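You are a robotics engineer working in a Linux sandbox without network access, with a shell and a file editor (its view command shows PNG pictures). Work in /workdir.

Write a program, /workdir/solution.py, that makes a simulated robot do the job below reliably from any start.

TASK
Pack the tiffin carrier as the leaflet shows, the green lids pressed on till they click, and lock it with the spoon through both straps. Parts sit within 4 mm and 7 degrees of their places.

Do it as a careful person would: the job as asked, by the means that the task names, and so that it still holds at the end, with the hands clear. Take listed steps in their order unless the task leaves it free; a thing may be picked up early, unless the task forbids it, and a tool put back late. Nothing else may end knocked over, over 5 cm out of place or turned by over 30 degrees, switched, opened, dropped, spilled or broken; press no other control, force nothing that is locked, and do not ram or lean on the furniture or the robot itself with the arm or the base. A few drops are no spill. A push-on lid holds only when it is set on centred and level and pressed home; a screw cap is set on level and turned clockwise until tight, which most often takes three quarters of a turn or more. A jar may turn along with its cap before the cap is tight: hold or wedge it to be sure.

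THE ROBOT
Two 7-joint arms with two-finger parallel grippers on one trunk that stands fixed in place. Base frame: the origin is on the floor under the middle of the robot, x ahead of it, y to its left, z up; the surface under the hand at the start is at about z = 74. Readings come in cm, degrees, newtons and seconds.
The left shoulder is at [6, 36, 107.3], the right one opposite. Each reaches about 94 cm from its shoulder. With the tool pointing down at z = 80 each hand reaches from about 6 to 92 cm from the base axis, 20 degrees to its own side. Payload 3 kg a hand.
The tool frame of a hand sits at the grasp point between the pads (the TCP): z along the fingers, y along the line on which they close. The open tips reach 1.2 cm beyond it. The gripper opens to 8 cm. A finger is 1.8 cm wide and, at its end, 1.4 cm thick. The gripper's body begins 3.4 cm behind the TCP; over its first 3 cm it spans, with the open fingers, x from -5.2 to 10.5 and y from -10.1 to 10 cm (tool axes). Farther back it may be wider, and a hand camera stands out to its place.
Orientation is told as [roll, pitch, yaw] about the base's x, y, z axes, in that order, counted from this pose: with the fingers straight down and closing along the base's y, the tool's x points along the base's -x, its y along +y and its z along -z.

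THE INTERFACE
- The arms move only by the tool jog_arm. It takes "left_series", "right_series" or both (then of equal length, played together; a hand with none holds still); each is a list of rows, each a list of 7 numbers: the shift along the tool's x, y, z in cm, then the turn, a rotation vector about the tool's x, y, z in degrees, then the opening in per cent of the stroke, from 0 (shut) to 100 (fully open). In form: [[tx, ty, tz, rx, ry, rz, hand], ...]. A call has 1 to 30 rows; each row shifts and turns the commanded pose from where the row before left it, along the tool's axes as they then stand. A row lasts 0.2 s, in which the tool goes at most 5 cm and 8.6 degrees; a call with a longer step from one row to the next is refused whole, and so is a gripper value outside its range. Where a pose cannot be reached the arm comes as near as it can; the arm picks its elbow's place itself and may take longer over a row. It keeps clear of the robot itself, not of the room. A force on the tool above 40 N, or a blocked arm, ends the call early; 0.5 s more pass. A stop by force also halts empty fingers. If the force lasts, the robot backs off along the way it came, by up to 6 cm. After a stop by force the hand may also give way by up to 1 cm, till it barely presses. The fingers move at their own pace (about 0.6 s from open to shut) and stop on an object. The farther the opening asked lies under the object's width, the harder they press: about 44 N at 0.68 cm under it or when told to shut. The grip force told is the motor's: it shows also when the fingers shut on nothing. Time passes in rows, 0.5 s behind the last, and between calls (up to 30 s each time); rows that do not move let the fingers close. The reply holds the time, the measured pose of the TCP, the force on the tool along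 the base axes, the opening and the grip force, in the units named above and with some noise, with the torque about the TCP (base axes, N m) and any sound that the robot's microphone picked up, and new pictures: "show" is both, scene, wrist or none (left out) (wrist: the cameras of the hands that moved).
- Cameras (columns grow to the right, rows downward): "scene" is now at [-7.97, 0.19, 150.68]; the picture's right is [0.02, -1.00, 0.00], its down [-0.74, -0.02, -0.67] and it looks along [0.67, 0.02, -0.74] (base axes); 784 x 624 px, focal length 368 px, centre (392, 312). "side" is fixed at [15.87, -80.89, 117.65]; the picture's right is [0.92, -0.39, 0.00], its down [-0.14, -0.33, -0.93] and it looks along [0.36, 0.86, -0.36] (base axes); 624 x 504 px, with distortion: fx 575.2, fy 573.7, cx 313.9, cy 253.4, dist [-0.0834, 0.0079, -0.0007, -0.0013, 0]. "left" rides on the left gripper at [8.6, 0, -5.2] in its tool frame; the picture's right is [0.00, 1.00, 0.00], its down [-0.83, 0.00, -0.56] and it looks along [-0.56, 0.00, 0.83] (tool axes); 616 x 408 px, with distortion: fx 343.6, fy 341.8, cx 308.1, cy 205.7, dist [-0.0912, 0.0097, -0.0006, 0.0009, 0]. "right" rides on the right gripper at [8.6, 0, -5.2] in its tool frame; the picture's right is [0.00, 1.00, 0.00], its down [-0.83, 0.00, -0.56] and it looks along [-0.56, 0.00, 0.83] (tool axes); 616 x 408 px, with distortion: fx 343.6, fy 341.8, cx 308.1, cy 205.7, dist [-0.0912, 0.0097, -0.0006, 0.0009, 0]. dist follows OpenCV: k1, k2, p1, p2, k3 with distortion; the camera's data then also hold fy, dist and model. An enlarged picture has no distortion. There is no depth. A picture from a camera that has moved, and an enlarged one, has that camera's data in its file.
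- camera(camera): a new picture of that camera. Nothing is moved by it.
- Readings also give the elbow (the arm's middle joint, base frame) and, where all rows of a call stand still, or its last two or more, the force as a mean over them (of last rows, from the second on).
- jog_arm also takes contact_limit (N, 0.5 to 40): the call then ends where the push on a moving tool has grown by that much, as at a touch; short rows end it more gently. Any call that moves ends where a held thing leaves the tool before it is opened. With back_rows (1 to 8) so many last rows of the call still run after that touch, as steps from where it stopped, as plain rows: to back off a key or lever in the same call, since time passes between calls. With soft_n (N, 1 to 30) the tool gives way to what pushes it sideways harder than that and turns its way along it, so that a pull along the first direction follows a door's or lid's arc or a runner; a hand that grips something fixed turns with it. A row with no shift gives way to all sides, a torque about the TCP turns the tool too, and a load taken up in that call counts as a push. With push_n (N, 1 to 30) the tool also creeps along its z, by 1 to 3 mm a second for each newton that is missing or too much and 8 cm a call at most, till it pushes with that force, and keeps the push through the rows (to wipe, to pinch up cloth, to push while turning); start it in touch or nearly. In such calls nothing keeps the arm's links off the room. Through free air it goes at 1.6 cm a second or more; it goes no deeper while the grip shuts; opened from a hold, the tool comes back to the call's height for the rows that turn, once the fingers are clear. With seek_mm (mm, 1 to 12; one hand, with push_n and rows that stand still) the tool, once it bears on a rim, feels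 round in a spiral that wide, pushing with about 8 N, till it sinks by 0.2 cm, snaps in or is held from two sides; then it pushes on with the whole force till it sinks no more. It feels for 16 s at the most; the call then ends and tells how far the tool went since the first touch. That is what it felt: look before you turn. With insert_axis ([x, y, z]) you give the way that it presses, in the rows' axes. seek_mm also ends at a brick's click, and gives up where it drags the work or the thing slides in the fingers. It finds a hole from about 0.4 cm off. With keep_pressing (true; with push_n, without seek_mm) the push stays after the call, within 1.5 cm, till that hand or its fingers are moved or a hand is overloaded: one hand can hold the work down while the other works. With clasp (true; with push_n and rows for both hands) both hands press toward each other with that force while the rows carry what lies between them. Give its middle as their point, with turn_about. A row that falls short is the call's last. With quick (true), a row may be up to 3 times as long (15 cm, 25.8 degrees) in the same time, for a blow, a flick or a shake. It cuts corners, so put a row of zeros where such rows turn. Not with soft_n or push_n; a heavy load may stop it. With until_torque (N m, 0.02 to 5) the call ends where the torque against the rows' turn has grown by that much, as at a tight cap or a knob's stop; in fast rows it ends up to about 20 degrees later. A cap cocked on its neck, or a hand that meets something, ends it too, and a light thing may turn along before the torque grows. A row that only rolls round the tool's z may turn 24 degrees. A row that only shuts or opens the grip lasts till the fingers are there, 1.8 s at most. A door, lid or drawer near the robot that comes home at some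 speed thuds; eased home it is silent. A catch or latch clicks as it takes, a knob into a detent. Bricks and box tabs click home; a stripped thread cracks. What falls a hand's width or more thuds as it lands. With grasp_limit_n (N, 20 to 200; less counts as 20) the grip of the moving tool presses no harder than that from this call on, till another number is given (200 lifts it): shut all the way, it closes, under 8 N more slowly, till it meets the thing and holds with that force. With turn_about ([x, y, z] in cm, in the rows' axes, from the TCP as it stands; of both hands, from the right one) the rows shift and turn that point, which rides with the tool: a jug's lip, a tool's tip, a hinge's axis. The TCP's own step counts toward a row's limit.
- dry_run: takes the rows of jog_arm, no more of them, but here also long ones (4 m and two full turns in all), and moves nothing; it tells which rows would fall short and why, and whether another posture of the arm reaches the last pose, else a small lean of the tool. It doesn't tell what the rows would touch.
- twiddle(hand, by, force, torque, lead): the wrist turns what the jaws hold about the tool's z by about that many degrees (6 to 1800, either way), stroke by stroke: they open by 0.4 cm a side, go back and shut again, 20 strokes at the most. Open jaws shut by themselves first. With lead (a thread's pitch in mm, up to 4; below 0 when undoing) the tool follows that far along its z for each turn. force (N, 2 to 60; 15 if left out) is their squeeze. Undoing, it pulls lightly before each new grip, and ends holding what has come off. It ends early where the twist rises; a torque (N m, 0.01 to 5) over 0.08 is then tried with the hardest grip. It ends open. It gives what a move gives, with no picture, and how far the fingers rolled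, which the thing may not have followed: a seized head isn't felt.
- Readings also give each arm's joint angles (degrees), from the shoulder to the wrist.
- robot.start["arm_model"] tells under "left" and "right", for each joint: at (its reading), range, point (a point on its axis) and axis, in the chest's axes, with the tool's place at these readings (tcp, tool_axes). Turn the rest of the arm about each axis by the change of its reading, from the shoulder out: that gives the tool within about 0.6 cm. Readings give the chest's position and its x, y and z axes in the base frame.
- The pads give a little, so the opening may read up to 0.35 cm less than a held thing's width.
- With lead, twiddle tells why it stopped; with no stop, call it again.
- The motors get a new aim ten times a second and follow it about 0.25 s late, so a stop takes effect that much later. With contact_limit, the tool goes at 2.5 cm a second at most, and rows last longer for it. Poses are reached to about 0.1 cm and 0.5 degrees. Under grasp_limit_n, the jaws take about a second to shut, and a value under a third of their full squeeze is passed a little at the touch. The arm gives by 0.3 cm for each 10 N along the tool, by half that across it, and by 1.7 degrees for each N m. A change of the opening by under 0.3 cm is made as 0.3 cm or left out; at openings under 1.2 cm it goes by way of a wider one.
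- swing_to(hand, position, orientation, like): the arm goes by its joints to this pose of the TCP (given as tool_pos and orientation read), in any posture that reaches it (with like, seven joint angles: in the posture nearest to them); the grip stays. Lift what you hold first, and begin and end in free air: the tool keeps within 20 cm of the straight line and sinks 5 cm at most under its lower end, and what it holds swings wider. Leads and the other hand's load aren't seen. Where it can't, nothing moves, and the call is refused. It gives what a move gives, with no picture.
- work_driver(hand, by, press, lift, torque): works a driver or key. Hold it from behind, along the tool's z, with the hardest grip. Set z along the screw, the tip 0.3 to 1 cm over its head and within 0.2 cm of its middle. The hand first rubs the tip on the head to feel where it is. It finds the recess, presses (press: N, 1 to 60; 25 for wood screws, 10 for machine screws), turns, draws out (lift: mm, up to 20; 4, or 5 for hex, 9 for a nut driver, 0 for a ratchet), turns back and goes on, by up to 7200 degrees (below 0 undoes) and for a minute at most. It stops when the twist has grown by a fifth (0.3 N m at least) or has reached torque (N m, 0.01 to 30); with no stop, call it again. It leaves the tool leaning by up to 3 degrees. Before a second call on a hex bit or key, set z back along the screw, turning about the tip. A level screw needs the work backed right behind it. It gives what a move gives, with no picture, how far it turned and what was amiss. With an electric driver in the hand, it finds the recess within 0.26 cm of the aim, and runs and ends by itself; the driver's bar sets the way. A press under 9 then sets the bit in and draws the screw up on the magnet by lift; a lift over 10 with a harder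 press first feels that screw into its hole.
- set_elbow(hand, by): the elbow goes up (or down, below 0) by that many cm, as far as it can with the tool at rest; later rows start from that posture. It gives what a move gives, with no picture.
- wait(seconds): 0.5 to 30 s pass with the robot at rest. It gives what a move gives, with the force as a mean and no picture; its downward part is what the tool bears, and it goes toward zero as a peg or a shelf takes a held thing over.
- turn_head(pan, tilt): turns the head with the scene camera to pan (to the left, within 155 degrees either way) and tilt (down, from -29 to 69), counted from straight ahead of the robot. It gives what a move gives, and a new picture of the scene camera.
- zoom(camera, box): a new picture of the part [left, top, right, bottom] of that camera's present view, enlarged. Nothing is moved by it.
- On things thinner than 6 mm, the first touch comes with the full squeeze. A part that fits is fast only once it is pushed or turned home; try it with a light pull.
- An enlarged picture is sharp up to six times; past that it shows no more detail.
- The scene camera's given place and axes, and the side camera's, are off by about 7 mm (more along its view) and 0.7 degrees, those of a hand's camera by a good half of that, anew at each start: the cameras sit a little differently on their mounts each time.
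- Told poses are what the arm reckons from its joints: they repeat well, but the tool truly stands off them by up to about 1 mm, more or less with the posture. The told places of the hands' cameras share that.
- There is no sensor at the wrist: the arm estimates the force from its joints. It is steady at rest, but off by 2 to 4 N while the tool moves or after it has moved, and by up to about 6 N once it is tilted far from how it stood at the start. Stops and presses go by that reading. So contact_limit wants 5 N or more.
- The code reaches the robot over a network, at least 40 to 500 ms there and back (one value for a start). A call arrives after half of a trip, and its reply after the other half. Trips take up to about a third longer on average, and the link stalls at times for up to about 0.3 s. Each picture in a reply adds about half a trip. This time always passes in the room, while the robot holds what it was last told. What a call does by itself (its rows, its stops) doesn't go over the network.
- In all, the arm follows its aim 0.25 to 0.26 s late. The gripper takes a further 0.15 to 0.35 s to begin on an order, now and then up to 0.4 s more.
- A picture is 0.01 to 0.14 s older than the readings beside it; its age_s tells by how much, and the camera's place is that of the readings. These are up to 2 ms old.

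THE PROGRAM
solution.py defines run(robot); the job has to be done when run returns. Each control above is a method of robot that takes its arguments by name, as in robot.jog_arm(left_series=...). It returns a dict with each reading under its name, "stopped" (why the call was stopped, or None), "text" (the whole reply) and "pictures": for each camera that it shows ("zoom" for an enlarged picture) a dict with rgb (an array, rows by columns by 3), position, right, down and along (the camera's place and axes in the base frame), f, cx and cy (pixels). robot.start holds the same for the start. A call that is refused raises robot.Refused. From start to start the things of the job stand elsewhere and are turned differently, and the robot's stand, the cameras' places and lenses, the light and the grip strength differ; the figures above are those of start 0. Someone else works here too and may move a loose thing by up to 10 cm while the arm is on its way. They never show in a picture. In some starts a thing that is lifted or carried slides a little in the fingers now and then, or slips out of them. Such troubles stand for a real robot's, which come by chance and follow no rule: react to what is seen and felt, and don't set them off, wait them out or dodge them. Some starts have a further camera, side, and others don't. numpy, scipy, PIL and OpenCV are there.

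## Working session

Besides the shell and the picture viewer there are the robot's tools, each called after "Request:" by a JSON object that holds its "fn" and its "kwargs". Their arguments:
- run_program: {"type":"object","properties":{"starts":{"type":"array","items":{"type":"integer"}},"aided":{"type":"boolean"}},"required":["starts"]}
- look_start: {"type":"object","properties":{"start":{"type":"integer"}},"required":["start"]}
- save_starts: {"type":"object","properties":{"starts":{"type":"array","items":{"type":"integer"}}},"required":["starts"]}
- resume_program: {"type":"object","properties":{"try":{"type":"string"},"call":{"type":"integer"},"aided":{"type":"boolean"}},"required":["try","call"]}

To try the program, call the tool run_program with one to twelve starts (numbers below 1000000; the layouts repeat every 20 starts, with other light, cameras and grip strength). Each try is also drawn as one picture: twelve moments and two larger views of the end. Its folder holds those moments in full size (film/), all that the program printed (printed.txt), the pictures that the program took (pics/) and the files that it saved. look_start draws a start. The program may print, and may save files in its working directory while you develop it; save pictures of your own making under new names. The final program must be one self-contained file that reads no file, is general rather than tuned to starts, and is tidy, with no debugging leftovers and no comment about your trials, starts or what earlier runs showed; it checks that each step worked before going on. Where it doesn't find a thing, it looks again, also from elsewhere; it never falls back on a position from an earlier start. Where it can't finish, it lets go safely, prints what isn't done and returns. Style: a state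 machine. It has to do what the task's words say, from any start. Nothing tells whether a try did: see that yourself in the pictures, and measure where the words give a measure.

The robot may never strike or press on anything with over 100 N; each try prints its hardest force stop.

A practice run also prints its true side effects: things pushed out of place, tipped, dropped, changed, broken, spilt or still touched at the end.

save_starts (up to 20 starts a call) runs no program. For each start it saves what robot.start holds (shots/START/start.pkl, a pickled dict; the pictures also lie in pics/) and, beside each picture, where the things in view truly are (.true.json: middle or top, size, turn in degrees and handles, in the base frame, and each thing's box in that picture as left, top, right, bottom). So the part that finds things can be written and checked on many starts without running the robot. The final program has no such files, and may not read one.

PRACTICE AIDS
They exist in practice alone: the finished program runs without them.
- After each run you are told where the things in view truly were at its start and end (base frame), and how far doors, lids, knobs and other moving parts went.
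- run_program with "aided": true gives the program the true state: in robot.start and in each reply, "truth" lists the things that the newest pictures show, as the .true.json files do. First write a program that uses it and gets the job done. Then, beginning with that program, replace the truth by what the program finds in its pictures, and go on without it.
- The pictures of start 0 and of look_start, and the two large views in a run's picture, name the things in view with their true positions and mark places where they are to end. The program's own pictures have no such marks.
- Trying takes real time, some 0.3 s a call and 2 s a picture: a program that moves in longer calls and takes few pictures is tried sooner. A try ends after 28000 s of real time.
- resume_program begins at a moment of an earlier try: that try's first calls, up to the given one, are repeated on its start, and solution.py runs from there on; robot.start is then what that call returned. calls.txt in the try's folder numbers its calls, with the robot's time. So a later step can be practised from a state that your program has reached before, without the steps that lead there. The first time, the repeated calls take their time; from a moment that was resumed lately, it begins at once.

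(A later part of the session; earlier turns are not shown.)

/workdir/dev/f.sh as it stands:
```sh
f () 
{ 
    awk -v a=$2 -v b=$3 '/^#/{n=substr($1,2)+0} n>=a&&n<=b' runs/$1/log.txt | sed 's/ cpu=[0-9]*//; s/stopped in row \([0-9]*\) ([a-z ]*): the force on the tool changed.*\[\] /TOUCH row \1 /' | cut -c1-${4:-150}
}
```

```bash
cd /workdir; cat src/p5_plan.py; for r in 131 132 133 134 135 136 137 138 139 140 141 142; do echo "== $r"; cat runs/039_start$r/printed.txt | cut -c1-200; done
```

```text
# ---------------------------------------------------------------- planning

def hold(on, at=(0, 0, 0), lean=0.0):
    """The hand's pose in a part's frame, with the tool's point `at` on the part's point `on`."""
    pose = hand_pose((0, 0, 0), 0.0, lean)
    pose[:3, 3] = np.array(on) - pose[:3, :3] @ at
    return pose


class Handling(NamedTuple):
    """How a kind of part is taken and put in.

    wide, tight and loose are the openings for taking it, holding it and letting it go; width is
    what the jaws read with it. drop is the height over its place at which it is let go.
    A guided part runs along the straps on its way down. A soft one is pinched lightly. cants are
    the sideways tilts with which the part may go in, so that the hand's camera gets past a strap.
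    """
    holds: list
    wide: float
    tight: float
    width: float
    loose: float
    drop: float
    guided: bool = False
    soft: bool = False
    cants: tuple = (0.0,)


TIN = Handling([hold((0, y, 4.9)) for y in (-5.33, 5.33)], 2.4, 0.0, 0.34, 1.6, -0.1, True)
HANDLING = {
    "rice tin": TIN,
    "empty tin": TIN,
    "inner plate": Handling([hold((0, 0, 0.9), (-0.3, 0, 0.7), -1.5)], 3.4, 0.0, 1.67, 2.4, 0.0),
    "chutney pot": Handling([hold((0, 0, 2.6), (0.65, 0, -0.2), 13.5)], 5.4, 3.6, 3.9, 4.4, 0.45,
                            cants=(-5.3, 5.3)),
    "green lid": Handling([hold((0, 0, 1.1), (0.55, 0, 0.63), 15)], 6.0, 4.3, 4.56, 5.0, 0.7),
    "idli": Handling([hold((0, 0, 1.1), (0.4, 0, 0.75), 17)], 6.0, 4.43, 4.25, 4.85, 0.8,
                     soft=True),
    "tiffin lid": Handling([hold((0, 0, 2.3), lean=lean) for lean in (0, 15)],
                           4.0, 0.0, 2.28, 3.4, -0.1, True),
    "handle": Handling([hold((0, 0, BAR + 0.3))], 3.4, 0.0, 1.46, 3.0, -0.05, True),
    "spoon": Handling([hold((0, 0, 0.73), (0, 0, 0.4), lean) for lean in (-18, -9, 0)],
                      4.2, 0.0, 2.82, 4.2, 0.0),
}
PAD = (0, 0, 0.5)
PRESS = hold((0, 0, 1.1), (-0.8, 0, 1.2), 14)


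class Step(NamedTuple):
    """A part, the part that it goes on, its height in the carrier and its way from the middle."""
    name: str
    base: str
    height: float
    seat: float = 0.0


STEPS = [
    Step("rice tin", "frame", 0.4),
    Step("inner plate", "rice tin", 3.2),
    Step("empty tin", "frame", 5.0),
    *[Step("chutney pot", "empty tin", 5.6, SEAT)] * 2,
    *[Step("green lid", "chutney pot", 7.8)] * 2,
    Step("empty tin", "frame", 9.6),
    *[Step("idli", "empty tin", 10.2, SEAT)] * 2,
    Step("tiffin lid", "frame", 14.2),
    Step("handle", "frame", SHOULDER),
    Step("spoon", "frame", 16.78, -9.7),
]
SPOON_WAY = 16.0
# How the spoon lies, from its place, if it has gone through one strap and over the other.
OVER_STRAP = shift(z=-0.45) @ turn(y=-7.0)
# The slopes of the views that tell how high the spoon's tip is, and how far to the side.
FROM_ASIDE, FROM_ABOVE = (20, 32), (72, 58)


class Plan(NamedTuple):
    """An arm takes a thing, turned by twist, with a hold, to a place in the carrier's frame.

    release is the pose in which it lets go. Unless it is direct, it only sets the thing aside."""
    cost: float
    arm: Arm
    thing: Thing
    twist: np.ndarray
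    hold: np.ndarray
    place: np.ndarray
    release: np.ndarray
    direct: bool = True


cost_of = operator.attrgetter("cost")


def twists(name):
    """The turns that leave a part as it was."""
    return [turn(z=angle) for angle in np.arange(0.0, 360.0, SHAPES[name].period or 15.0)]


def entry(name, place):
    """Where a part is held before it goes to its place."""
    return place @ shift(x=-SPOON_WAY) if name == "spoon" else raised(place, STRAP_TOP + 0.7)


def is_threaded(spoon, place):
    """Whether the tip of a spoon at that pose is in line with the straps' holes."""
    return np.linalg.norm((apply(inverse(place) @ spoon, SPOON_TIP) - SPOON_TIP)[1:]) < 0.7


def is_packed(parts, name, pose):
    """Whether a part of that form is already at that pose in the carrier's frame."""
    return any(np.linalg.norm(part.pose[:3, 3] - pose[:3, 3]) < 2.0
               for part in parts if HANDLING.get(part.name) is HANDLING[name])


def free_seats(parts, step):
    """For each free seat of the step, the poses in which the part may sit there."""
    bases = [part.pose for part in parts if part.name == step.base]
    for base, side in itertools.product(bases, (0, 180) if step.seat else (0,)):
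        spot = raised(base @ turn(z=side) @ shift(x=step.seat), step.height)
        if base[2, 3] > bases[-1][2, 3] - 1.0 and not is_packed(parts, step.name, spot):
            yaw = yaw_of(spot) if SHAPES[step.name].period else 0.0
            yield [upright(spot[:3, 3], yaw) @ twist for twist in twists(step.name)]


def easiest(arm, ways, opening, obstacles, misses=(), least_room=-0.15):
    """The cost and the number of the easiest of the ways; each is a list of hand poses."""
    costs = []
    for way in ways:
        room = min(min(clearance(hand, opening, obstacles),
                       apply(hand, PALM.room)[:, 2].min() - TRAY_FLOOR) for hand in way)
        tried = sum(alike(miss, way[0], 1.5, 26.0) for miss in misses)
        costs.append(8.0 * np.exp(-room / 0.4) + 2.0 * tried if room > least_room else np.inf)
    best = np.inf, 0
    for index in np.argsort(costs):
        if costs[index] >= best[0] - 0.05:
            break
        end = ways[index][-1]
        hands = *ways[index], raised(end, max(end[2, 3], CRAMPED)), raised(end, CRUISE)
        strain = max(arm.strain(hand, obstacles) for hand in hands)
        best = min(best, (costs[index] + strain, index))
    return best


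def easiest_take(arm, world, name, grasp):
    """The cost, the thing and the twist with which the arm best takes a part with that hold.

    A part that lies badly in the carrier has to come out first."""
    misplaced = [thing for thing in world.named(name) if world.in_carrier(thing)]
    opening = HANDLING[name].loose if misplaced else HANDLING[name].wide
    turns, takes = twists(name), []
    for thing in misplaced or world.named(name):
        ways = [[thing.pose @ twist @ grasp] for twist in turns]
        cost, index = easiest(arm, ways, opening, world.obstacles(thing), world.misses,
                              -0.5 if misplaced else -0.15)
        cost += 0.03 * max(0.0, -arm.sign * (thing.pose[1, 3] - world.carrier.pose[1, 3]))
        takes.append((cost, thing, turns[index]))
    return min(takes, key=lambda option: option[0])


def best_plan(arms, world, step):
    """The easiest way to do the step in one go, or None.

    Of two seats, the harder one comes first, while there is still a choice of parts."""
    handling, carrier = HANDLING[step.name], world.carrier
    seats = list(free_seats(carrier.shape.parts, step))
    obstacles = world.obstacles(*filter(world.in_carrier, world.named(step.name)))
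    plans = [[] for _ in seats]
    for arm, grasp in itertools.product(arms, handling.holds):
        take, thing, twist = easiest_take(arm, world, step.name, grasp)
        for options, places in zip(plans, seats) if take < np.inf else ():
            ends = [(place, shift(z=handling.drop) @ place @ turn(x=cant))
                    for place in places for cant in handling.cants]
            ways = [[carrier.pose @ pose @ grasp for pose in (release, entry(step.name, release))]
                    for _, release in ends]
            put, index = easiest(arm, ways, handling.loose, obstacles, world.misses)
            if put < np.inf:
                options.append(Plan(take + put, arm, thing, twist, grasp, *ends[index]))
    best = sorted((min(options, key=cost_of) for options in plans if options), key=cost_of)
    return next(iter(best if step.name == "spoon" else best[::-1]), None)


def rescue_plan(arms, world, step):
    """The easiest way just to lift a part that lies out of reach or hemmed in, or None."""
    holds = list(HANDLING[step.name].holds)
    for _, y, z in {tuple(apply(grasp, PAD).round(1)) for grasp in holds}:
        holds += [hold((0, y, z), PAD, lean) for lean in (-22, -11, 0, 30)]
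    place = next(free_seats(world.carrier.shape.parts, step))[0]
    plans = []
    for arm, grasp in itertools.product(arms, holds):
        take, thing, twist = easiest_take(arm, world, step.name, grasp)
        plans.append(Plan(take, arm, thing, twist, grasp, place, place, False))
    return min((plan for plan in plans if plan.cost < np.inf), key=cost_of, default=None)


def press_pose(arms, world, lid):
    """The arm and the hand's pose that press a lid best, or None."""
    ways = [[upright(lid.pose[:3, 3], yaw_of(world.carrier.pose)) @ twist @ PRESS]
            for twist in twists(lid.name)]
    options = [(*easiest(arm, ways, 0.0, world.obstacles()), arm) for arm in arms]
    cost, index, arm = min(options, key=lambda option: option[0] + 0.3 * (option[2] is not arms[0]))
    return (arm, ways[index][0]) if cost < np.inf else None


def resting_place(arms, holder, world, name, in_hand):
    """A free pose on or between the trays where a part can be put down for both arms, or None."""
    trays = np.vstack([tray.room for tray in world.named(*TRAYS)] or [np.zeros((1, 3))])
    handling, obstacles = HANDLING[name], world.obstacles()
    taken = cKDTree(obstacles[:, :2])
    spots = grid(*np.c_[trays.min(axis=0) + 5, trays.max(axis=0) - 5][:2], 2.0)
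    for spot in sorted(spots, key=lambda spot: np.linalg.norm(spot - WORK_MIDDLE)):
        for yaw in range(0, 360, 45):
            pose = upright(spot + (0, 0, world.floor(shift(*spot))), yaw)
            if taken.query(apply(pose, SHAPES[name].room[::5])[:, :2])[0].min() < 3.0:
                continue
            needs = [(holder, [[pose @ inverse(in_hand)]])]
            needs += [(arm, [[pose @ twist @ grasp] for twist in twists(name)])
                      for arm in arms for grasp in handling.holds]
            if all(easiest(arm, ways, handling.wide, obstacles)[0] < 2.0 for arm, ways in needs):
                return pose
    return None


def lookout(helper, holder, world, spoon, way, slopes):
    """Where the helper sees the spoon's tip, clear of the holder's way; or None.

    It looks down by one of the slopes, if it can by the first."""
    obstacles = np.vstack([world.obstacles(), spoon.room, *map(holder.body, way)])
    hiders = [Thing("palm", way[0], PALM), *fingers(way[0], holder.width)]
    tip = apply(spoon.pose, SPOON_TIP)
    options = []
    for distance, slope, aside in itertools.product((27, 35), slopes, range(0, 360, 15)):
        aslant = np.prod(np.cos(np.radians([aside, slope]))) ** 2
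        hand = look_pose(tip, distance, yaw_of(spoon.pose) + aside, slope)
        room = clearance(hand, helper.width, obstacles, 6.0) if aslant < 0.6 else 0.0
        strain = helper.strain(hand, obstacles) if room > 3.5 else np.inf
        if strain < np.inf:
            share = Camera(hand @ LENS, helper.mount, hiders).share(spoon, world.others())
            sight = 2 * share - 2.3 * aslant - distance / 20 - abs(slope - slopes[0]) / 30
            effort = strain - 0.3 * room + gap(hand, shift(*helper.points[0])) / 50
            options.append((effort - sight, hand))
    return min(options, key=lambda option: option[0], default=(0, None))[1]
== 131
search empty tin #123; The carrier is packed and locked.
t=1065 cpu=124 calls=579
== 132
search rice tin #44; search handle #502; The carrier is packed and locked.
t=1111 cpu=126 calls=585
== 133
The carrier is packed and locked.
t=1015 cpu=112 calls=563
== 134
The carrier is packed and locked.
t=1052 cpu=121 calls=577
== 135
search green lid #292; The carrier is packed and locked.
t=1106 cpu=127 calls=598
== 136
search green lid #288; The carrier is packed and locked.
t=1169 cpu=111 calls=583
== 137
search chutney pot #207; The carrier is packed and locked.
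t=1162 cpu=118 calls=595
== 138
set_aside green lid #299; The carrier is packed and locked.
t=1105 cpu=125 calls=605
== 139
The carrier is packed and locked.
t=1019 cpu=114 calls=556
== 140
set_aside inner plate #96; search empty tin #148; The carrier is packed and locked.
t=1090 cpu=131 calls=607
== 141
The handle did not go home.
The handle did not go home.
The handle did not go home.
The handle did not go home.
set_aside handle #543; The carrier is packed and locked.
t=1178 cpu=126 calls=631
== 142
The carrier is packed and locked.
t=1313 cpu=122 calls=587
```

```bash
cd /workdir; source dev/f.sh; f 039_start141 470 590 190
```

```text
#472 t=882 ALIGN tiffin lid
   free ['p91l'] tiffin lid L0.57 d [-0.01,-0.04,-0.01] [-0.0,0.0,-0.0] 
   loc p91l carrier L0.56 q0.56 n603 d [0.01,-0.03,0.01] -0.1  
#481 t=897 LOWER tiffin lid
   feel 0.06 miss 0.09 F [2.7, 1.5, -0.9]
   feel 0.04 miss 0.05 F [0.5, 1.2, 0.0]
#484 t=904 RELEASE tiffin lid
   grip 3.4 3.38 0.0 F [0.8, 0.5, -0.1]
#487 t=910 INSPECT tiffin lid
   loc p92l carrier L0.57 q0.57 n366 d [-0.04,0.03,-0.01] 0.1  
   loc p93l carrier L0.58 q0.58 n448 d [-0.0,0.0,-0.0] -0.0  
   free ['p92l', 'p93l'] tiffin lid L0.69 d [-0.02,0.0,-0.05] [0.0,-0.1,0.0] 
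#492 t=917 CHOOSE handle
   plan right cost 0.0  lean 0 [60.7,-24.0,74.4] yaw 90 place [0.0,0.0,16.8] 0
#493 t=922 APPROACH handle
   loc p94r handle L0.87 q0.87 n220 d [-0.0,-0.03,0.0] 0.0  
   loc p94r carrier L0.63 q0.63 n552 d [0.03,-0.25,-0.01] 0.2  
   loc p95r handle L0.83 q0.83 n387 d [-0.0,0.07,0.0] -0.1  
#499 t=933 GRASP handle
   feel -0.10 miss 0.11 F [0.4, 1.6, 0.7]
   grip 0.0 1.48 38.3 F [0.2, 1.6, 0.7]
#503 t=941 LIFT handle
#504 t=943 CARRY handle
   free ['p96r'] handle L0.60 d [0.09,-0.14,0.18] [-0.4,-2.3,-0.6] 
   loc p96r carrier L0.59 q0.59 n639 d [-0.03,0.09,-0.03] 0.1  
#507 t=949 ALIGN handle
   free ['p97r'] handle L0.57 d [-0.01,0.03,0.1] [0.0,-0.4,-0.0] 
   loc p97r carrier L0.71 q0.71 n273 d [-0.01,0.08,-0.02] -0.1  
#514 t=962 LOWER handle
   feel 0.00 miss 0.02 F [-0.4, 0.4, 0.3]
     #516 jog_arm TOUCH row 7 F [0.4, 0.9, -0.9] [55.23, -2.46, 96.09]
     #517 jog_arm TOUCH row 3 F [0.1, 1.4, 1.2] [55.27, -2.48, 96.1]
   feel 0.53 miss 0.53 F [0.1, 1.4, 1.2]
#517 t=969 UNJAM handle
#518 t=970 ALIGN handle
   free ['p98r'] handle L0.57 d [0.1,-0.07,0.02] [-0.9,-1.3,0.1] 
   loc p98r carrier L0.72 q0.72 n295 d [-0.0,0.0,0.01] 0.0  
#525 t=981 LOWER handle
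   feel -0.00 miss 0.06 F [-0.3, 0.1, -0.5]
     #527 jog_arm TOUCH row 6 F [0.1, 0.2, 0.8] [55.29, -2.49, 96.22]
     #528 jog_arm TOUCH row 4 F [-1.5, 0.2, -0.2] [55.27, -2.49, 96.09]
   feel 0.53 miss 0.53 F [-1.5, 0.2, -0.2]
#528 t=987 UNJAM handle
#529 t=989 ALIGN handle
   free ['p99r'] handle L0.60 d [0.12,-0.07,-0.03] [-0.9,-0.8,-0.1] 
   loc p99r carrier L0.70 q0.70 n263 d [0.02,0.0,-0.0] 0.1  
#532 t=994 LOWER handle
     #533 jog_arm TOUCH row 5 F [-1.5, 0.0, 2.3] [55.38, -2.48, 98.01]
     #534 jog_arm TOUCH row 3 F [-1.5, 1.2, 2.9] [55.41, -2.51, 98.0]
   feel 1.16 miss 1.16 F [-1.5, 1.2, 2.9]
#534 t=997 UNJAM handle
#534 t=997 ALIGN handle
   free ['p100r'] handle L0.60 d [0.05,-0.03,-0.0] [-0.3,-0.5,0.2] 
   loc p100r carrier L0.70 q0.70 n242 d [-0.02,-0.01,0.0] 0.1  
#541 t=1007 LOWER handle
     #542 jog_arm TOUCH row 4 F [-1.0, 0.3, -0.1] [55.01, -2.53, 98.04]
     #543 jog_arm TOUCH row 3 F [-1.0, 1.4, 1.0] [55.0, -2.51, 98.03]
   feel 1.18 miss 1.18 F [-1.0, 1.4, 1.0]
#543 t=1010 UNJAM handle
#543 t=1010 SET_ASIDE handle
     #548 jog_arm TOUCH row 6 F [0.6, 1.1, 0.5] [60.74, -23.82, 79.6]
   feel 0.31 miss 0.31 F [-0.5, 0.0, 4.0]
   grip 3.4 3.38 0.1 F [-1.4, 1.8, 0.6]
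#551 t=1029 CHOOSE handle
   plan right cost 0.0  lean 0 [60.8,-24.0,74.4] yaw 90 place [0.0,0.0,16.8] 180
#551 t=1029 APPROACH handle
   loc p101r handle L0.86 q0.87 n220 d [0.06,0.14,-0.0] 0.1  
   loc p101r carrier L0.63 q0.63 n565 d [0.07,-0.16,0.04] -0.3  
   loc p102r handle L0.78 q0.83 n385 d [-0.01,-0.0,0.0] 0.0  
#556 t=1036 GRASP handle
   feel 0.04 miss 0.05 F [-0.2, 0.3, 1.2]
   grip 0.0 1.48 37.9 F [-0.3, 0.8, 1.7]
#562 t=1047 LIFT handle
#563 t=1049 CARRY handle
   free ['p103r'] handle L0.60 d [0.23,-0.02,0.15] [-1.1,-2.0,-0.3] 
   loc p103r carrier L0.66 q0.66 n667 d [-0.13,0.17,-0.02] 0.2  
#566 t=1055 ALIGN handle
   free ['p104r'] handle L0.57 d [-0.07,0.01,0.14] [-0.0,-0.9,-0.2] 
   loc p104r carrier L0.65 q0.65 n344 d [0.06,-0.04,-0.03] -0.1  
#575 t=1070 LOWER handle
     #576 jog_arm TOUCH row 4 F [0.8, 0.7, -0.1] [55.0, -2.28, 98.17]
   feel 0.15 miss 0.16 F [-0.5, -1.7, 4.1]
     #578 jog_arm TOUCH row 7 F [0.7, 0.3, 0.5] [54.94, -2.33, 96.19]
     #579 jog_arm TOUCH row 4 F [0.7, -0.2, 0.5] [55.02, -2.29, 96.1]
   feel 0.38 miss 0.39 F [0.7, -0.2, 0.5]
#579 t=1078 RELEASE handle
   grip 3.0 2.99 0.1 F [-0.1, 0.1, 0.3]
#582 t=1084 INSPECT handle
   loc p105r carrier L0.70 q0.70 n318 d [0.01,0.11,0.02] 0.2  
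   loc p106r carrier L0.66 q0.66 n526 d [0.04,0.04,0.03] 0.2  
   free ['p105r', 'p106r'] handle L0.61 d [-0.15,0.04,0.06] [-0.3,0.4,0.0] 
#587 t=1091 CHOOSE spoon
   plan right cost 3.2  lean -18 [38.3,-38.5,75.3] yaw 90 place [-9.7,0.0,16.78] 0
#587 t=1091 APPROACH spoon
   loc p107r spoon L0.90 q0.90 n234 d [0.0,0.06,-0.0] 0.0  
   loc p108r spoon L0.92 q0.92 n424 d [0.04,-0.05,-0.01] -0.0  
```

```bash
cd /workdir; for r in 137 142; do echo == $r; ls runs/039_start$r; grep -n -i "force" runs/039_start$r/log.txt | grep -v "the force on the tool changed" | head; grep -n "stopped in row" runs/039_start$r/log.txt | cut -c1-250 | head -40; done
```

```text
== 137
calls.txt
film
film.png
fits.pkl
log.txt
pics
printed.txt
solution.py
245:     #349 jog_arm stopped in row 11 (right hand): the force on the tool passed its limit at 41 N (the readin ['heard: snap'] F [0.3, -1.5, 0.6] [55.71, -11.74, 84.17]
62:     #89 jog_arm stopped in row 7 (right hand): the force on the tool changed by as much as was asked; the  [] F [-1.0, -1.0, 0.3] [57.39, -43.99, 75.98]
209:     #295 jog_arm stopped in row 10 (right hand): the force on the tool changed by as much as was asked; the [] F [0.1, 0.4, 1.3] [49.78, -11.58, 84.29]
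210:     #296 jog_arm stopped in row 8 (right hand): the force on the tool changed by as much as was asked; the  ['heard: snap'] F [1.6, 0.5, 0.6] [49.77, -11.59, 84.16]
244:     #347 jog_arm stopped in row 12 (right hand): the force on the tool changed by as much as was asked; the [] F [-1.0, 0.4, 3.0] [55.49, -11.85, 84.26]
245:     #349 jog_arm stopped in row 11 (right hand): the force on the tool passed its limit at 41 N (the readin ['heard: snap'] F [0.3, -1.5, 0.6] [55.71, -11.74, 84.17]
269:     #389 jog_arm stopped in row 7 (left hand): the force on the tool changed by as much as was asked; the c [] F [-0.7, 0.5, 0.7] [52.7, -16.83, 88.85]
270:     #390 jog_arm stopped in row 4 (left hand): the force on the tool changed by as much as was asked; the c [] F [-0.7, 0.6, 0.4] [52.71, -16.84, 88.86]
386:     #540 jog_arm stopped in row 8 (right hand): the force on the tool changed by as much as was asked; the  [] F [0.1, 1.4, 0.5] [52.74, -11.44, 96.15]
387:     #541 jog_arm stopped in row 3 (right hand): the force on the tool changed by as much as was asked; the  [] F [-1.0, 0.4, 0.6] [52.79, -11.44, 96.18]
== 142
calls.txt
film
film.png
fits.pkl
log.txt
pics
printed.txt
solution.py
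230:     #331 jog_arm stopped in row 11 (right hand): the force on the tool passed its limit at 40 N (the readin ['heard: snap'] F [-1.9, 1.0, 4.4] [54.42, -7.17, 84.13]
48:     #70 jog_arm stopped in row 5 (left hand): the force on the tool changed by as much as was asked; the c [] F [-0.2, -0.6, -2.5] [60.12, -5.32, 79.68]
195:     #275 jog_arm stopped in row 10 (right hand): the force on the tool changed by as much as was asked; the ['heard: snap'] F [-1.3, 1.7, 0.5] [54.94, -1.41, 84.27]
229:     #329 jog_arm stopped in row 10 (right hand): the force on the tool changed by as much as was asked; the [] F [-0.7, 0.6, 2.3] [54.25, -7.34, 84.26]
230:     #331 jog_arm stopped in row 11 (right hand): the force on the tool passed its limit at 40 N (the readin ['heard: snap'] F [-1.9, 1.0, 4.4] [54.42, -7.17, 84.13]
```

```bash
cd /workdir; source dev/f.sh; f 039_start137 340 356 230; sed -n 345,352p runs/039_start137/calls.txt | cut -c1-400; f 039_start142 322 336 230; for r in runs/039*; do grep -h -A4 "LOWER handle" $r/log.txt | sed 's/stopped in row \([0-9]*\) ([a-z ]*): the force on the tool changed.*\[\] /TOUCH row \1 /' | grep -v "RELEASE\|grip" | cut -c1-120; done
```

```text
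#340 t=670 PRESS green lid
   feel 0.06 miss 0.07 F [-0.5, -0.5, 2.7]
     #347 jog_arm TOUCH row 12 F [-1.0, 0.4, 3.0] [55.49, -11.85, 84.26]
     #349 jog_arm stopped in row 11 (right hand): the force on the tool passed its limit at 41 N (the readin ['heard: snap'] F [0.3, -1.5, 0.6] [55.71, -11.74, 84.17]
#351 t=698 INSPECT green lid
   loc p70r carrier L0.60 q0.60 n851 d [0.15,0.14,0.07] 0.8  
   loc p71r carrier L0.65 q0.65 n945 d [-0.02,0.05,-0.02] 0.0  
   free ['p70r', 'p71r'] green lid L0.60 d [0.01,0.2,-0.25] [-0.9,3.1,-0.0] 
#356 t=705 CHOOSE empty tin
   plan left cost 0.2  lean 0 [40.5,21.5,74.4] yaw -90 place [0.0,0.0,9.6] 180
345 682.8 s jog_arm
346 684.9 s jog_arm
347 688.0 s jog_arm
348 690.3 s jog_arm
349 693.1 s jog_arm
350 695.2 s jog_arm
351 698.1 s jog_arm
352 700.4 s jog_arm
#333 t=756 INSPECT green lid
   loc p66r carrier L0.64 q0.64 n822 d [0.08,-0.2,0.01] 1.3  
   loc p67r carrier L0.61 q0.61 n858 d [-0.06,-0.01,0.02] 0.1  
   free ['p66r', 'p67r'] green lid L0.59 d [0.09,-0.18,-0.18] [-1.5,1.3,0.0] 
#525 t=960 cpu=111 LOWER handle
   feel -0.02 miss 0.11 F [0.9, 1.0, 2.0]
   feel 0.10 miss 0.11 F [0.9, 2.1, 5.6]
#530 t=1007 cpu=114 LOWER handle
   feel 0.04 miss 0.05 F [-2.3, 1.7, 0.4]
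     #532 jog_arm TOUCH row 9 F [1.9, 0.1, -0.3] [54.77, -9.96, 96.06]
   feel 0.22 miss 0.22 F [1.9, 0.1, -0.3]
#509 t=911 cpu=99 LOWER handle
   feel -0.02 miss 0.06 F [0.2, 1.1, -0.9]
     #511 jog_arm TOUCH row 8 F [-0.4, 0.7, 0.2] [53.38, -11.85, 96.17]
   feel 0.29 miss 0.31 F [-0.7, 0.1, 5.0]
#523 t=950 cpu=108 LOWER handle
   feel -0.08 miss 0.09 F [-1.9, -0.5, 0.5]
   feel 0.21 miss 0.22 F [-2.4, -2.6, 4.3]
#534 t=985 cpu=112 LOWER handle
   feel -0.02 miss 0.05 F [0.7, 1.2, -1.0]
   feel 0.23 miss 0.23 F [-0.4, 2.7, 3.4]
#527 t=1053 cpu=98 LOWER handle
   feel -0.05 miss 0.07 F [1.1, 0.1, -1.6]
     #529 jog_arm TOUCH row 8 F [0.5, 0.1, 0.0] [45.33, -1.31, 96.06]
   feel 0.24 miss 0.24 F [0.5, 0.1, 0.0]
#538 t=1047 cpu=106 LOWER handle
   feel -0.03 miss 0.08 F [2.9, 1.9, -1.4]
     #540 jog_arm TOUCH row 8 F [0.1, 1.4, 0.5] [52.74, -11.44, 96.15]
     #541 jog_arm TOUCH row 3 F [-1.0, 0.4, 0.6] [52.79, -11.44, 96.18]
   feel 0.39 miss 0.39 F [-1.0, 0.4, 0.6]
#543 t=988 cpu=109 LOWER handle
   feel -0.03 miss 0.06 F [-0.2, -0.2, 0.8]
   feel 0.23 miss 0.23 F [-1.0, 0.0, 4.1]
#501 t=915 cpu=101 LOWER handle
     #502 jog_arm TOUCH row 4 F [0.4, -0.1, 0.3] [62.01, -2.44, 98.14]
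   feel -0.00 miss 0.05 F [0.6, -0.6, 0.1]
     #504 jog_arm TOUCH row 8 F [0.1, -1.0, -0.2] [62.04, -2.45, 96.1]
     #505 jog_arm TOUCH row 4 F [-0.9, -2.4, 0.3] [62.08, -2.44, 96.07]
#548 t=978 cpu=116 LOWER handle
   feel -0.01 miss 0.04 F [-1.3, 0.4, -0.6]
     #550 jog_arm TOUCH row 8 F [0.2, -0.7, 0.5] [61.98, -0.12, 96.16]
   feel 0.29 miss 0.32 F [0.2, -0.7, 0.5]
#514 t=962 cpu=101 LOWER handle
   feel 0.00 miss 0.02 F [-0.4, 0.4, 0.3]
     #516 jog_arm TOUCH row 7 F [0.4, 0.9, -0.9] [55.23, -2.46, 96.09]
     #517 jog_arm TOUCH row 3 F [0.1, 1.4, 1.2] [55.27, -2.48, 96.1]
   feel 0.53 miss 0.53 F [0.1, 1.4, 1.2]
--
#525 t=981 cpu=103 LOWER handle
   feel -0.00 miss 0.06 F [-0.3, 0.1, -0.5]
     #527 jog_arm TOUCH row 6 F [0.1, 0.2, 0.8] [55.29, -2.49, 96.22]
     #528 jog_arm TOUCH row 4 F [-1.5, 0.2, -0.2] [55.27, -2.49, 96.09]
   feel 0.53 miss 0.53 F [-1.5, 0.2, -0.2]
--
#532 t=994 cpu=105 LOWER handle
     #533 jog_arm TOUCH row 5 F [-1.5, 0.0, 2.3] [55.38, -2.48, 98.01]
     #534 jog_arm TOUCH row 3 F [-1.5, 1.2, 2.9] [55.41, -2.51, 98.0]
   feel 1.16 miss 1.16 F [-1.5, 1.2, 2.9]
#534 t=997 cpu=105 UNJAM handle
--
#541 t=1007 cpu=108 LOWER handle
     #542 jog_arm TOUCH row 4 F [-1.0, 0.3, -0.1] [55.01, -2.53, 98.04]
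     #543 jog_arm TOUCH row 3 F [-1.0, 1.4, 1.0] [55.0, -2.51, 98.03]
   feel 1.18 miss 1.18 F [-1.0, 1.4, 1.0]
#543 t=1010 cpu=108 UNJAM handle
--
#575 t=1070 cpu=114 LOWER handle
     #576 jog_arm TOUCH row 4 F [0.8, 0.7, -0.1] [55.0, -2.28, 98.17]
   feel 0.15 miss 0.16 F [-0.5, -1.7, 4.1]
     #578 jog_arm TOUCH row 7 F [0.7, 0.3, 0.5] [54.94, -2.33, 96.19]
     #579 jog_arm TOUCH row 4 F [0.7, -0.2, 0.5] [55.02, -2.29, 96.1]
#526 t=1173 cpu=107 LOWER handle
   feel -0.03 miss 0.06 F [-2.5, 0.9, -0.4]
   feel 0.13 miss 0.13 F [-2.3, 0.1, 2.3]
```

```bash
cd /workdir; cat src/p1_shapes.py
```

```text
# ---------------------------------------------------------------- the parts' shapes

def circle(radius, z, x=0.0, count=48):
    angles = (np.arange(count) + 0.5) * 2 * np.pi / count
    return np.c_[x + radius * np.cos(angles), radius * np.sin(angles), np.full(count, z)]


def barrel(*profile):
    """The corners of a solid of revolution, from (radius, z) pairs."""
    return np.vstack([circle(radius, z) for radius, z in profile])


def box(xs, ys, zs):
    return np.array(list(itertools.product(xs, ys, zs)), float)


def oblong(xs, ys, z):
    return np.array([(xs[i], ys[j], z) for i, j in ((0, 0), (1, 0), (1, 1), (0, 1))], float)


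def both_ends(*point_sets):
    return [np.array(points) * (s, s, 1) for points in point_sets for s in (1, -1)]


def along(loop, step):
    """Evenly spread points on a closed loop of corners, and the loop's direction at each."""
    loop = np.asarray(loop, float)
    sides = np.roll(loop, -1, axis=0) - loop
    lengths = np.linalg.norm(sides, axis=1)
    ends = np.cumsum(lengths)
    count = max(int(ends[-1] / step), 8)
    marks = (np.arange(count) + 0.5) * ends[-1] / count
    side = np.searchsorted(ends, marks)
    left = ((ends[side] - marks) / lengths[side])[:, None]
    return loop[side] + (1 - left) * sides[side], unit(sides[side])


def planes(corners):
    return np.unique(ConvexHull(corners).equations.round(5), axis=0)


def fence(loop):
    """Points on the wall that hangs down from a level loop."""
    top = along(loop, 0.35)[0]
    return np.vstack([top - (0, 0, drop) for drop in np.arange(0.0, top[0, 2], 0.7)])


def pillar(corners):
    """Points on the upright prism around a convex solid."""
    loop = corners[ConvexHull(corners[:, :2]).vertices]
    loop[:, 2] = corners[:, 2].max()
    middle = loop.mean(axis=0)
    tops = [along(middle + part * (loop - middle), 0.9)[0] for part in (0.25, 0.5, 0.75)]
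    return np.vstack([fence(loop), *tops])


def disc(colour, radius, z):
    inside = np.vstack([circle(0.75 * radius, z, count=12), circle(0.45 * radius, z, count=6)])
    return colour, inside, circle(radius + 1.0, z, count=16)


class Shape:
    """What a part looks like and the room that it takes.

    loops: sharp edges. outlined: convex solids whose silhouette shows. solids: other convex
    solids. tube: (radius, height) of an open wall. blob: a colour, points that have it and
    points around that don't. spots: further (colour, points) pairs.
    period: the turn after which it looks the same, 0 if it is round.
    """

    def __init__(self, loops=(), outlined=(), solids=(), tube=None, blob=None, spots=(), period=0,
                 room=None):
        self.loops, self.outlined, self.tube = loops, outlined, tube
        self.blob, self.spots, self.period = blob, spots, period
        self.colours = [blob[:2], *spots] if blob else []
        solids = [*outlined, *solids]
        self.hulls = [planes(corners) for corners in solids]
        if room is None:
            room = [pillar(corners) for corners in solids]
            if tube:
                room += [fence(circle(tube[0] - wall, tube[1])) for wall in (0.0, 0.22)]
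        self.take_room(room)

    def take_room(self, clouds):
        self.room = np.vstack(clouds)
        self.middle = (self.room.min(axis=0) + self.room.max(axis=0)) / 2
        self.radius = np.linalg.norm(self.room - self.middle, axis=1).max()

    def edges(self, eye, step):
        """Points and directions of the edges as seen from eye, all in the part's frame."""
        loops = list(self.loops)
        for corners in self.outlined:
            ahead = unit(corners.mean(axis=0) - eye)
            across = np.linalg.svd(ahead[None])[2][1:]
            flat = (corners - eye) @ across.T / ((corners - eye) @ ahead)[:, None]
            loops.append(corners[cv2.convexHull(np.float32(flat), returnPoints=False)[:, 0]])
        points, directions = zip(*(along(loop, step) for loop in loops))
        return np.vstack(points), np.vstack(directions)

    def hides(self, points, eye):
        """Which of the points it hides from eye, all in the part's frame."""
        rays = unit(eye - points)
        starts = points + 0.2 * rays
        hidden = np.zeros(len(points), bool)
        ahead = np.maximum(((self.middle - starts) * rays).sum(axis=1), 0.0)[:, None]
        near = np.linalg.norm(starts + ahead * rays - self.middle, axis=1) < self.radius
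        if not near.any():
            return hidden
        starts, rays = starts[near], rays[near]
        for hull in self.hulls:
            outside = starts @ hull[:, :3].T + hull[:, 3] + 0.02
            rate = rays @ hull[:, :3].T + 1e-9
            enter = np.where(rate < 0, -outside / rate, 0.0).max(axis=1)
            leave = np.where(rate > 0, -outside / rate, 1e9).min(axis=1)
            hidden[near] |= leave > np.maximum(enter, 0.0)
        if self.tube:
            a = (rays[:, :2] ** 2).sum(axis=1) + 1e-9
            b = (starts[:, :2] * rays[:, :2]).sum(axis=1)
            root = b * b - a * ((starts[:, :2] ** 2).sum(axis=1) - (self.tube[0] - 0.1) ** 2)
            for sign in (-1, 1):
                way = (-b + sign * np.sqrt(np.abs(root))) / a
                z = starts[:, 2] + way * rays[:, 2]
                hidden[near] |= (root > 0) & (way > 0) & (z > 0) & (z < self.tube[1] + 0.05)
        return hidden


STRAP = 5.85
SHOULDER = 16.8
STRAP_TOP = 18.7
HOLE = (17.1, 17.73)
SEAT = 2.55
BAR = 4.95


def frame_shape():
    thick = (STRAP - 0.15, STRAP + 0.15)
    strap = np.vstack([box(thick, (-1.175, 1.175), (1.0, 16.55)),
                       box(thick, (-1.05, 1.05), (SHOULDER,))])
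    tongue = np.vstack([box(thick, (-0.875, 0.875), (SHOULDER, 18.05)),
                        box((STRAP - 0.1, STRAP + 0.1), (-0.5, 0.5), (STRAP_TOP,))])
    holes = [oblong((-0.53, 0.53), HOLE, x)[:, (2, 0, 1)] for x in thick]
    tip = oblong((STRAP - 0.1, STRAP + 0.1), (-0.5, 0.5), STRAP_TOP)
    return Shape(loops=[circle(5.55, 0.95), *both_ends(tip, *holes)],
                 outlined=both_ends(strap, tongue), tube=(5.55, 0.9), period=180,
                 blob=disc("steel", 5.55, 0.9),
                 room=[fence(circle(5.55, 0.95)),
                       *map(fence, both_ends(tip, oblong(thick, (-0.875, 0.875), 18.05),
                                             oblong(thick, (-1.175, 1.175), SHOULDER)))])


def tin_shape(filling):
    tops = [oblong((5.35, 6.67), ys, 4.6) for ys in ((1.31, 1.66), (-1.66, -1.31))]
    ears = [np.vstack([top, top - (0, 0, 2.0)]) for top in tops]
    loops = [circle(5.5, 5.2), circle(5.3, 5.2), *both_ends(*tops)]
    if filling == "steel":
        loops += both_ends(circle(2.22, 1.1, SEAT), circle(2.46, 1.1, SEAT))
    return Shape(loops=loops, solids=[*both_ends(*ears), barrel((5.3, 0.0), (5.3, 0.55))],
                 tube=(5.5, 5.2), period=180, blob=disc(filling, 5.5, 5.2))


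def idli_shape(colour):
    return Shape(outlined=[barrel((1.2, 0), (1.92, 0.4), (2.25, 1.15), (1.9, 1.8), (1.0, 2.2))],
                 blob=disc(colour, 2.25, 1.4))


def handle_shape():
    bar = barrel((0.5, -4.0), (0.76, -3.75), (0.76, 3.75), (0.5, 4.0))[:, (2, 0, 1)] + (0, 0, BAR)
    return Shape(loops=[oblong((-6.9, 6.9), (-1.6, 1.6), 0.3),
                        *both_ends(oblong((STRAP - 0.25, STRAP + 0.25), (-0.97, 0.97), 0.3))],
                 outlined=[bar], solids=[box((-6.9, 6.9), (-1.6, 1.6), (0.0, 0.3))], period=180,
                 blob=("black", circle(0.3, BAR, count=6), circle(2.0, BAR, count=16)),
                 spots=[("black", box((-3, -1.5, 1.5, 3), (0,), (BAR,)))])


SPOON_TIP = np.array([17.3, 0.0, 0.6])


def spoon_shape():
    """Its origin is under the bowl, and its x points to the tip."""
    side = np.array([(2.15, 0.4, 0.72), (SPOON_TIP[0] - 0.8, 0.4, 0.72), (SPOON_TIP[0], 0.2, 0.72)])
    shaft = np.vstack([side, side[::-1] * (1, -1, 1)])
    bowl = barrel((1.0, 0.73), (0.7, 0.3), (0.25, 0.0)) * (2.18, 1.57, 1)
    return Shape(loops=[shaft], outlined=[bowl, np.vstack([shaft, shaft - (0, 0, 0.25)])],
                 period=360, blob=disc("steel", 1.9, 0.7),
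                 spots=[("steel", box((4, 7, 10, 13, 16), (0,), (0.7,)))])


def tray_shape(length):
    def rim(inset, z):
        corner = circle(1.8 - inset, z, count=24)
        return corner + np.sign(corner) * (length / 2 - 1.8, 14.2, 0)

    return Shape(outlined=[np.vstack([rim(0.0, 1.4), rim(0.0, 1.0), rim(0.5, 0.0)])], period=180,
                 blob=("red", along(rim(1.2, 0.6), 3.0)[0], along(rim(-1.5, 0.6), 3.0)[0]),
                 room=[fence(rim(0.0, 1.4)), fence(rim(0.6, 1.4))])


def leaflet_shape():
    front = np.array([(-21, -9.65, 0), (21, -9.65, 0), (21, 4.4, 26.5), (-21, 4.4, 26.5)], float)
    levels = [oblong((-21, 21), (14.05 * part - 9.65, 9.65), 26.5 * part)
              for part in np.linspace(0, 1, 24)]
    marks = np.linspace(-19.5, 19.5, 14)
    return Shape(loops=[front], solids=[np.vstack([front, front[:2] * (1, -1, 1)])], period=360,
                 blob=("paper", box(marks, (-8.8,), (1.6,)),
                       np.vstack([box(marks, (-12,), (0,)), box((-23, 23), (-9, -8, -7), (2,))])),
                 room=[along(level, 1.0)[0] for level in levels])


SHAPES = {
    "leaflet": leaflet_shape(),
    "tin tray": tray_shape(33.0),
    "lunch tray": tray_shape(31.0),
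    "frame": frame_shape(),
    "rice tin": tin_shape("yellow"),
    "empty tin": tin_shape("steel"),
    "inner plate": Shape(loops=[circle(4.95, 0.3)],
                         solids=[barrel((4.95, 0), (4.95, 0.3)), barrel((0.83, 0.3), (0.83, 1.6))],
                         blob=disc("steel", 4.95, 0.3),
                         spots=[("steel", circle(0.3, 1.2, count=4))]),
    "tiffin lid": Shape(loops=[circle(5.55, 0.85)],
                        outlined=[barrel((1.14, 1.1), (1.14, 2.4), (1.0, 2.55))],
                        solids=[barrel((5.55, 0), (5.55, 0.85))],
                        blob=disc("steel", 5.55, 0.9),
                        spots=[("black", circle(0.5, 1.8, count=4))]),
    "chutney pot": Shape(loops=[circle(1.95, 2.6), circle(1.79, 2.6)],
                         solids=[barrel((1.96, 0), (1.96, 2.6))],
                         blob=disc("lime", 1.9, 2.6)),
    "green lid": Shape(outlined=[barrel((2.29, 0), (2.29, 1.1))],
                       blob=disc("green", 2.3, 0.8)),
    "idli": idli_shape("white"),
    "handle": handle_shape(),
    "spoon": spoon_shape(),
}
# In a tin, only its tint against the bare steel tells an idli from the empty ring of a seat.
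AMID_STEEL = {"idli": idli_shape("cream")}
BARE_STEEL = box((-2, -1, 0, 1, 2), (-4.6, -4.0, -3.4, 3.4, 4.0, 4.6), (0.6, 2.4, 3.9))
TRAYS = ("lunch tray", "tin tray")
FIXTURES = ("leaflet", *TRAYS)


class Thing:
    def __init__(self, name, pose, shape=None):
        self.name, self.pose = name, pose
        self.shape = shape or SHAPES[name]

    def at(self, pose):
        return Thing(self.name, pose, self.shape)

    @property
    def room(self):
        return apply(self.pose, self.shape.room)

    @property
    def middle(self):
        return apply(self.pose, self.shape.middle)

    def hides(self, points, eye):
        back = inverse(self.pose)
        return self.shape.hides(apply(back, points), apply(back, eye))


class Stack(Shape):
    """The frame and what is packed in it, as one shape; the parts' poses are in its frame."""

    def __init__(self, parts):
        self.parts, self.period = parts, 180
        self.blob, self.spots, self.colours = parts[0].shape.blob, (), ()
        self.take_room([part.room for part in parts])

    def edges(self, eye, step):
        points, directions = [], []
        for part in self.parts:
            own = part.shape.edges(apply(inverse(part.pose), eye), step)
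            points.append(apply(part.pose, own[0]))
            directions.append(own[1] @ part.pose[:3, :3].T)
        return np.vstack(points), np.vstack(directions)

    def hides(self, points, eye):
        return np.any([part.hides(points, eye) for part in self.parts], axis=0)


# ---------------------------------------------------------------- the hand's shape

def prism(*levels):
    """A convex solid in the tool's frame, from (distance behind the TCP, xs, ys) levels."""
    return np.vstack([box(xs, ys, (-back,)) for back, xs, ys in levels])


def slab(outline, half_width):
    return np.vstack([box((x,), (-half_width, half_width), (-back,)) for x, back in outline])


def solid_shape(solids):
    return Shape(solids=solids, room=solids)


PALM = solid_shape([
    prism((3.4, (-2.0, 2.0), (-10.3, 10.2)), (8.5, (-3.16, 3.16), (-10.4, 10.2)),
          (12.6, (-3.16, 3.16), (-10.4, 10.2))),
    box((-5.25, -2.8), (-1.75, 1.75), (-4.4, -8.2)),
    slab([(8.0, 6.83), (8.4, 7.77), (3.2, 9.77), (2.8, 8.83)], 0.5),
    slab([(11.1, 6.8), (9.3, 8.15), (7.55, 6.2), (9.4, 4.8)], 1.35),
    np.vstack([circle(4.5, -10.9, count=16), circle(4.5, -26.0, count=16)]),
    box((-4.3, 4.3), (-10.0, 0.0), (-10.9, -15.5))])
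FINGER = solid_shape([
    box((-0.9, 0.9), (0.0, 1.4), (1.2, -0.6)),
    prism((0.6, (-0.9, 0.9), (0.8, 1.4)), (2.3, (-1.05, 1.05), (1.2, 2.56)),
          (3.4, (-1.05, 1.05), (1.2, 2.58)))])


def fingers(hand, width):
    return [Thing("finger", hand @ turn(z=side) @ shift(y=width / 2), FINGER) for side in (0, 180)]


def clearance(hand, width, points, enough=3.0):
    """How far the hand stays from the points."""
    points = points[np.linalg.norm(points - apply(hand, (0, 0, -8)), axis=1) < 17 + enough]
    least = enough
    for part in (Thing("palm", hand, PALM), *fingers(hand, width)):
        local, shape = apply(inverse(part.pose), points), part.shape
        local = local[np.linalg.norm(local - shape.middle, axis=1) < shape.radius + enough]
        for hull in shape.hulls:
            least = (local @ hull[:, :3].T + hull[:, 3]).max(axis=1).min(initial=least)
    return least
```

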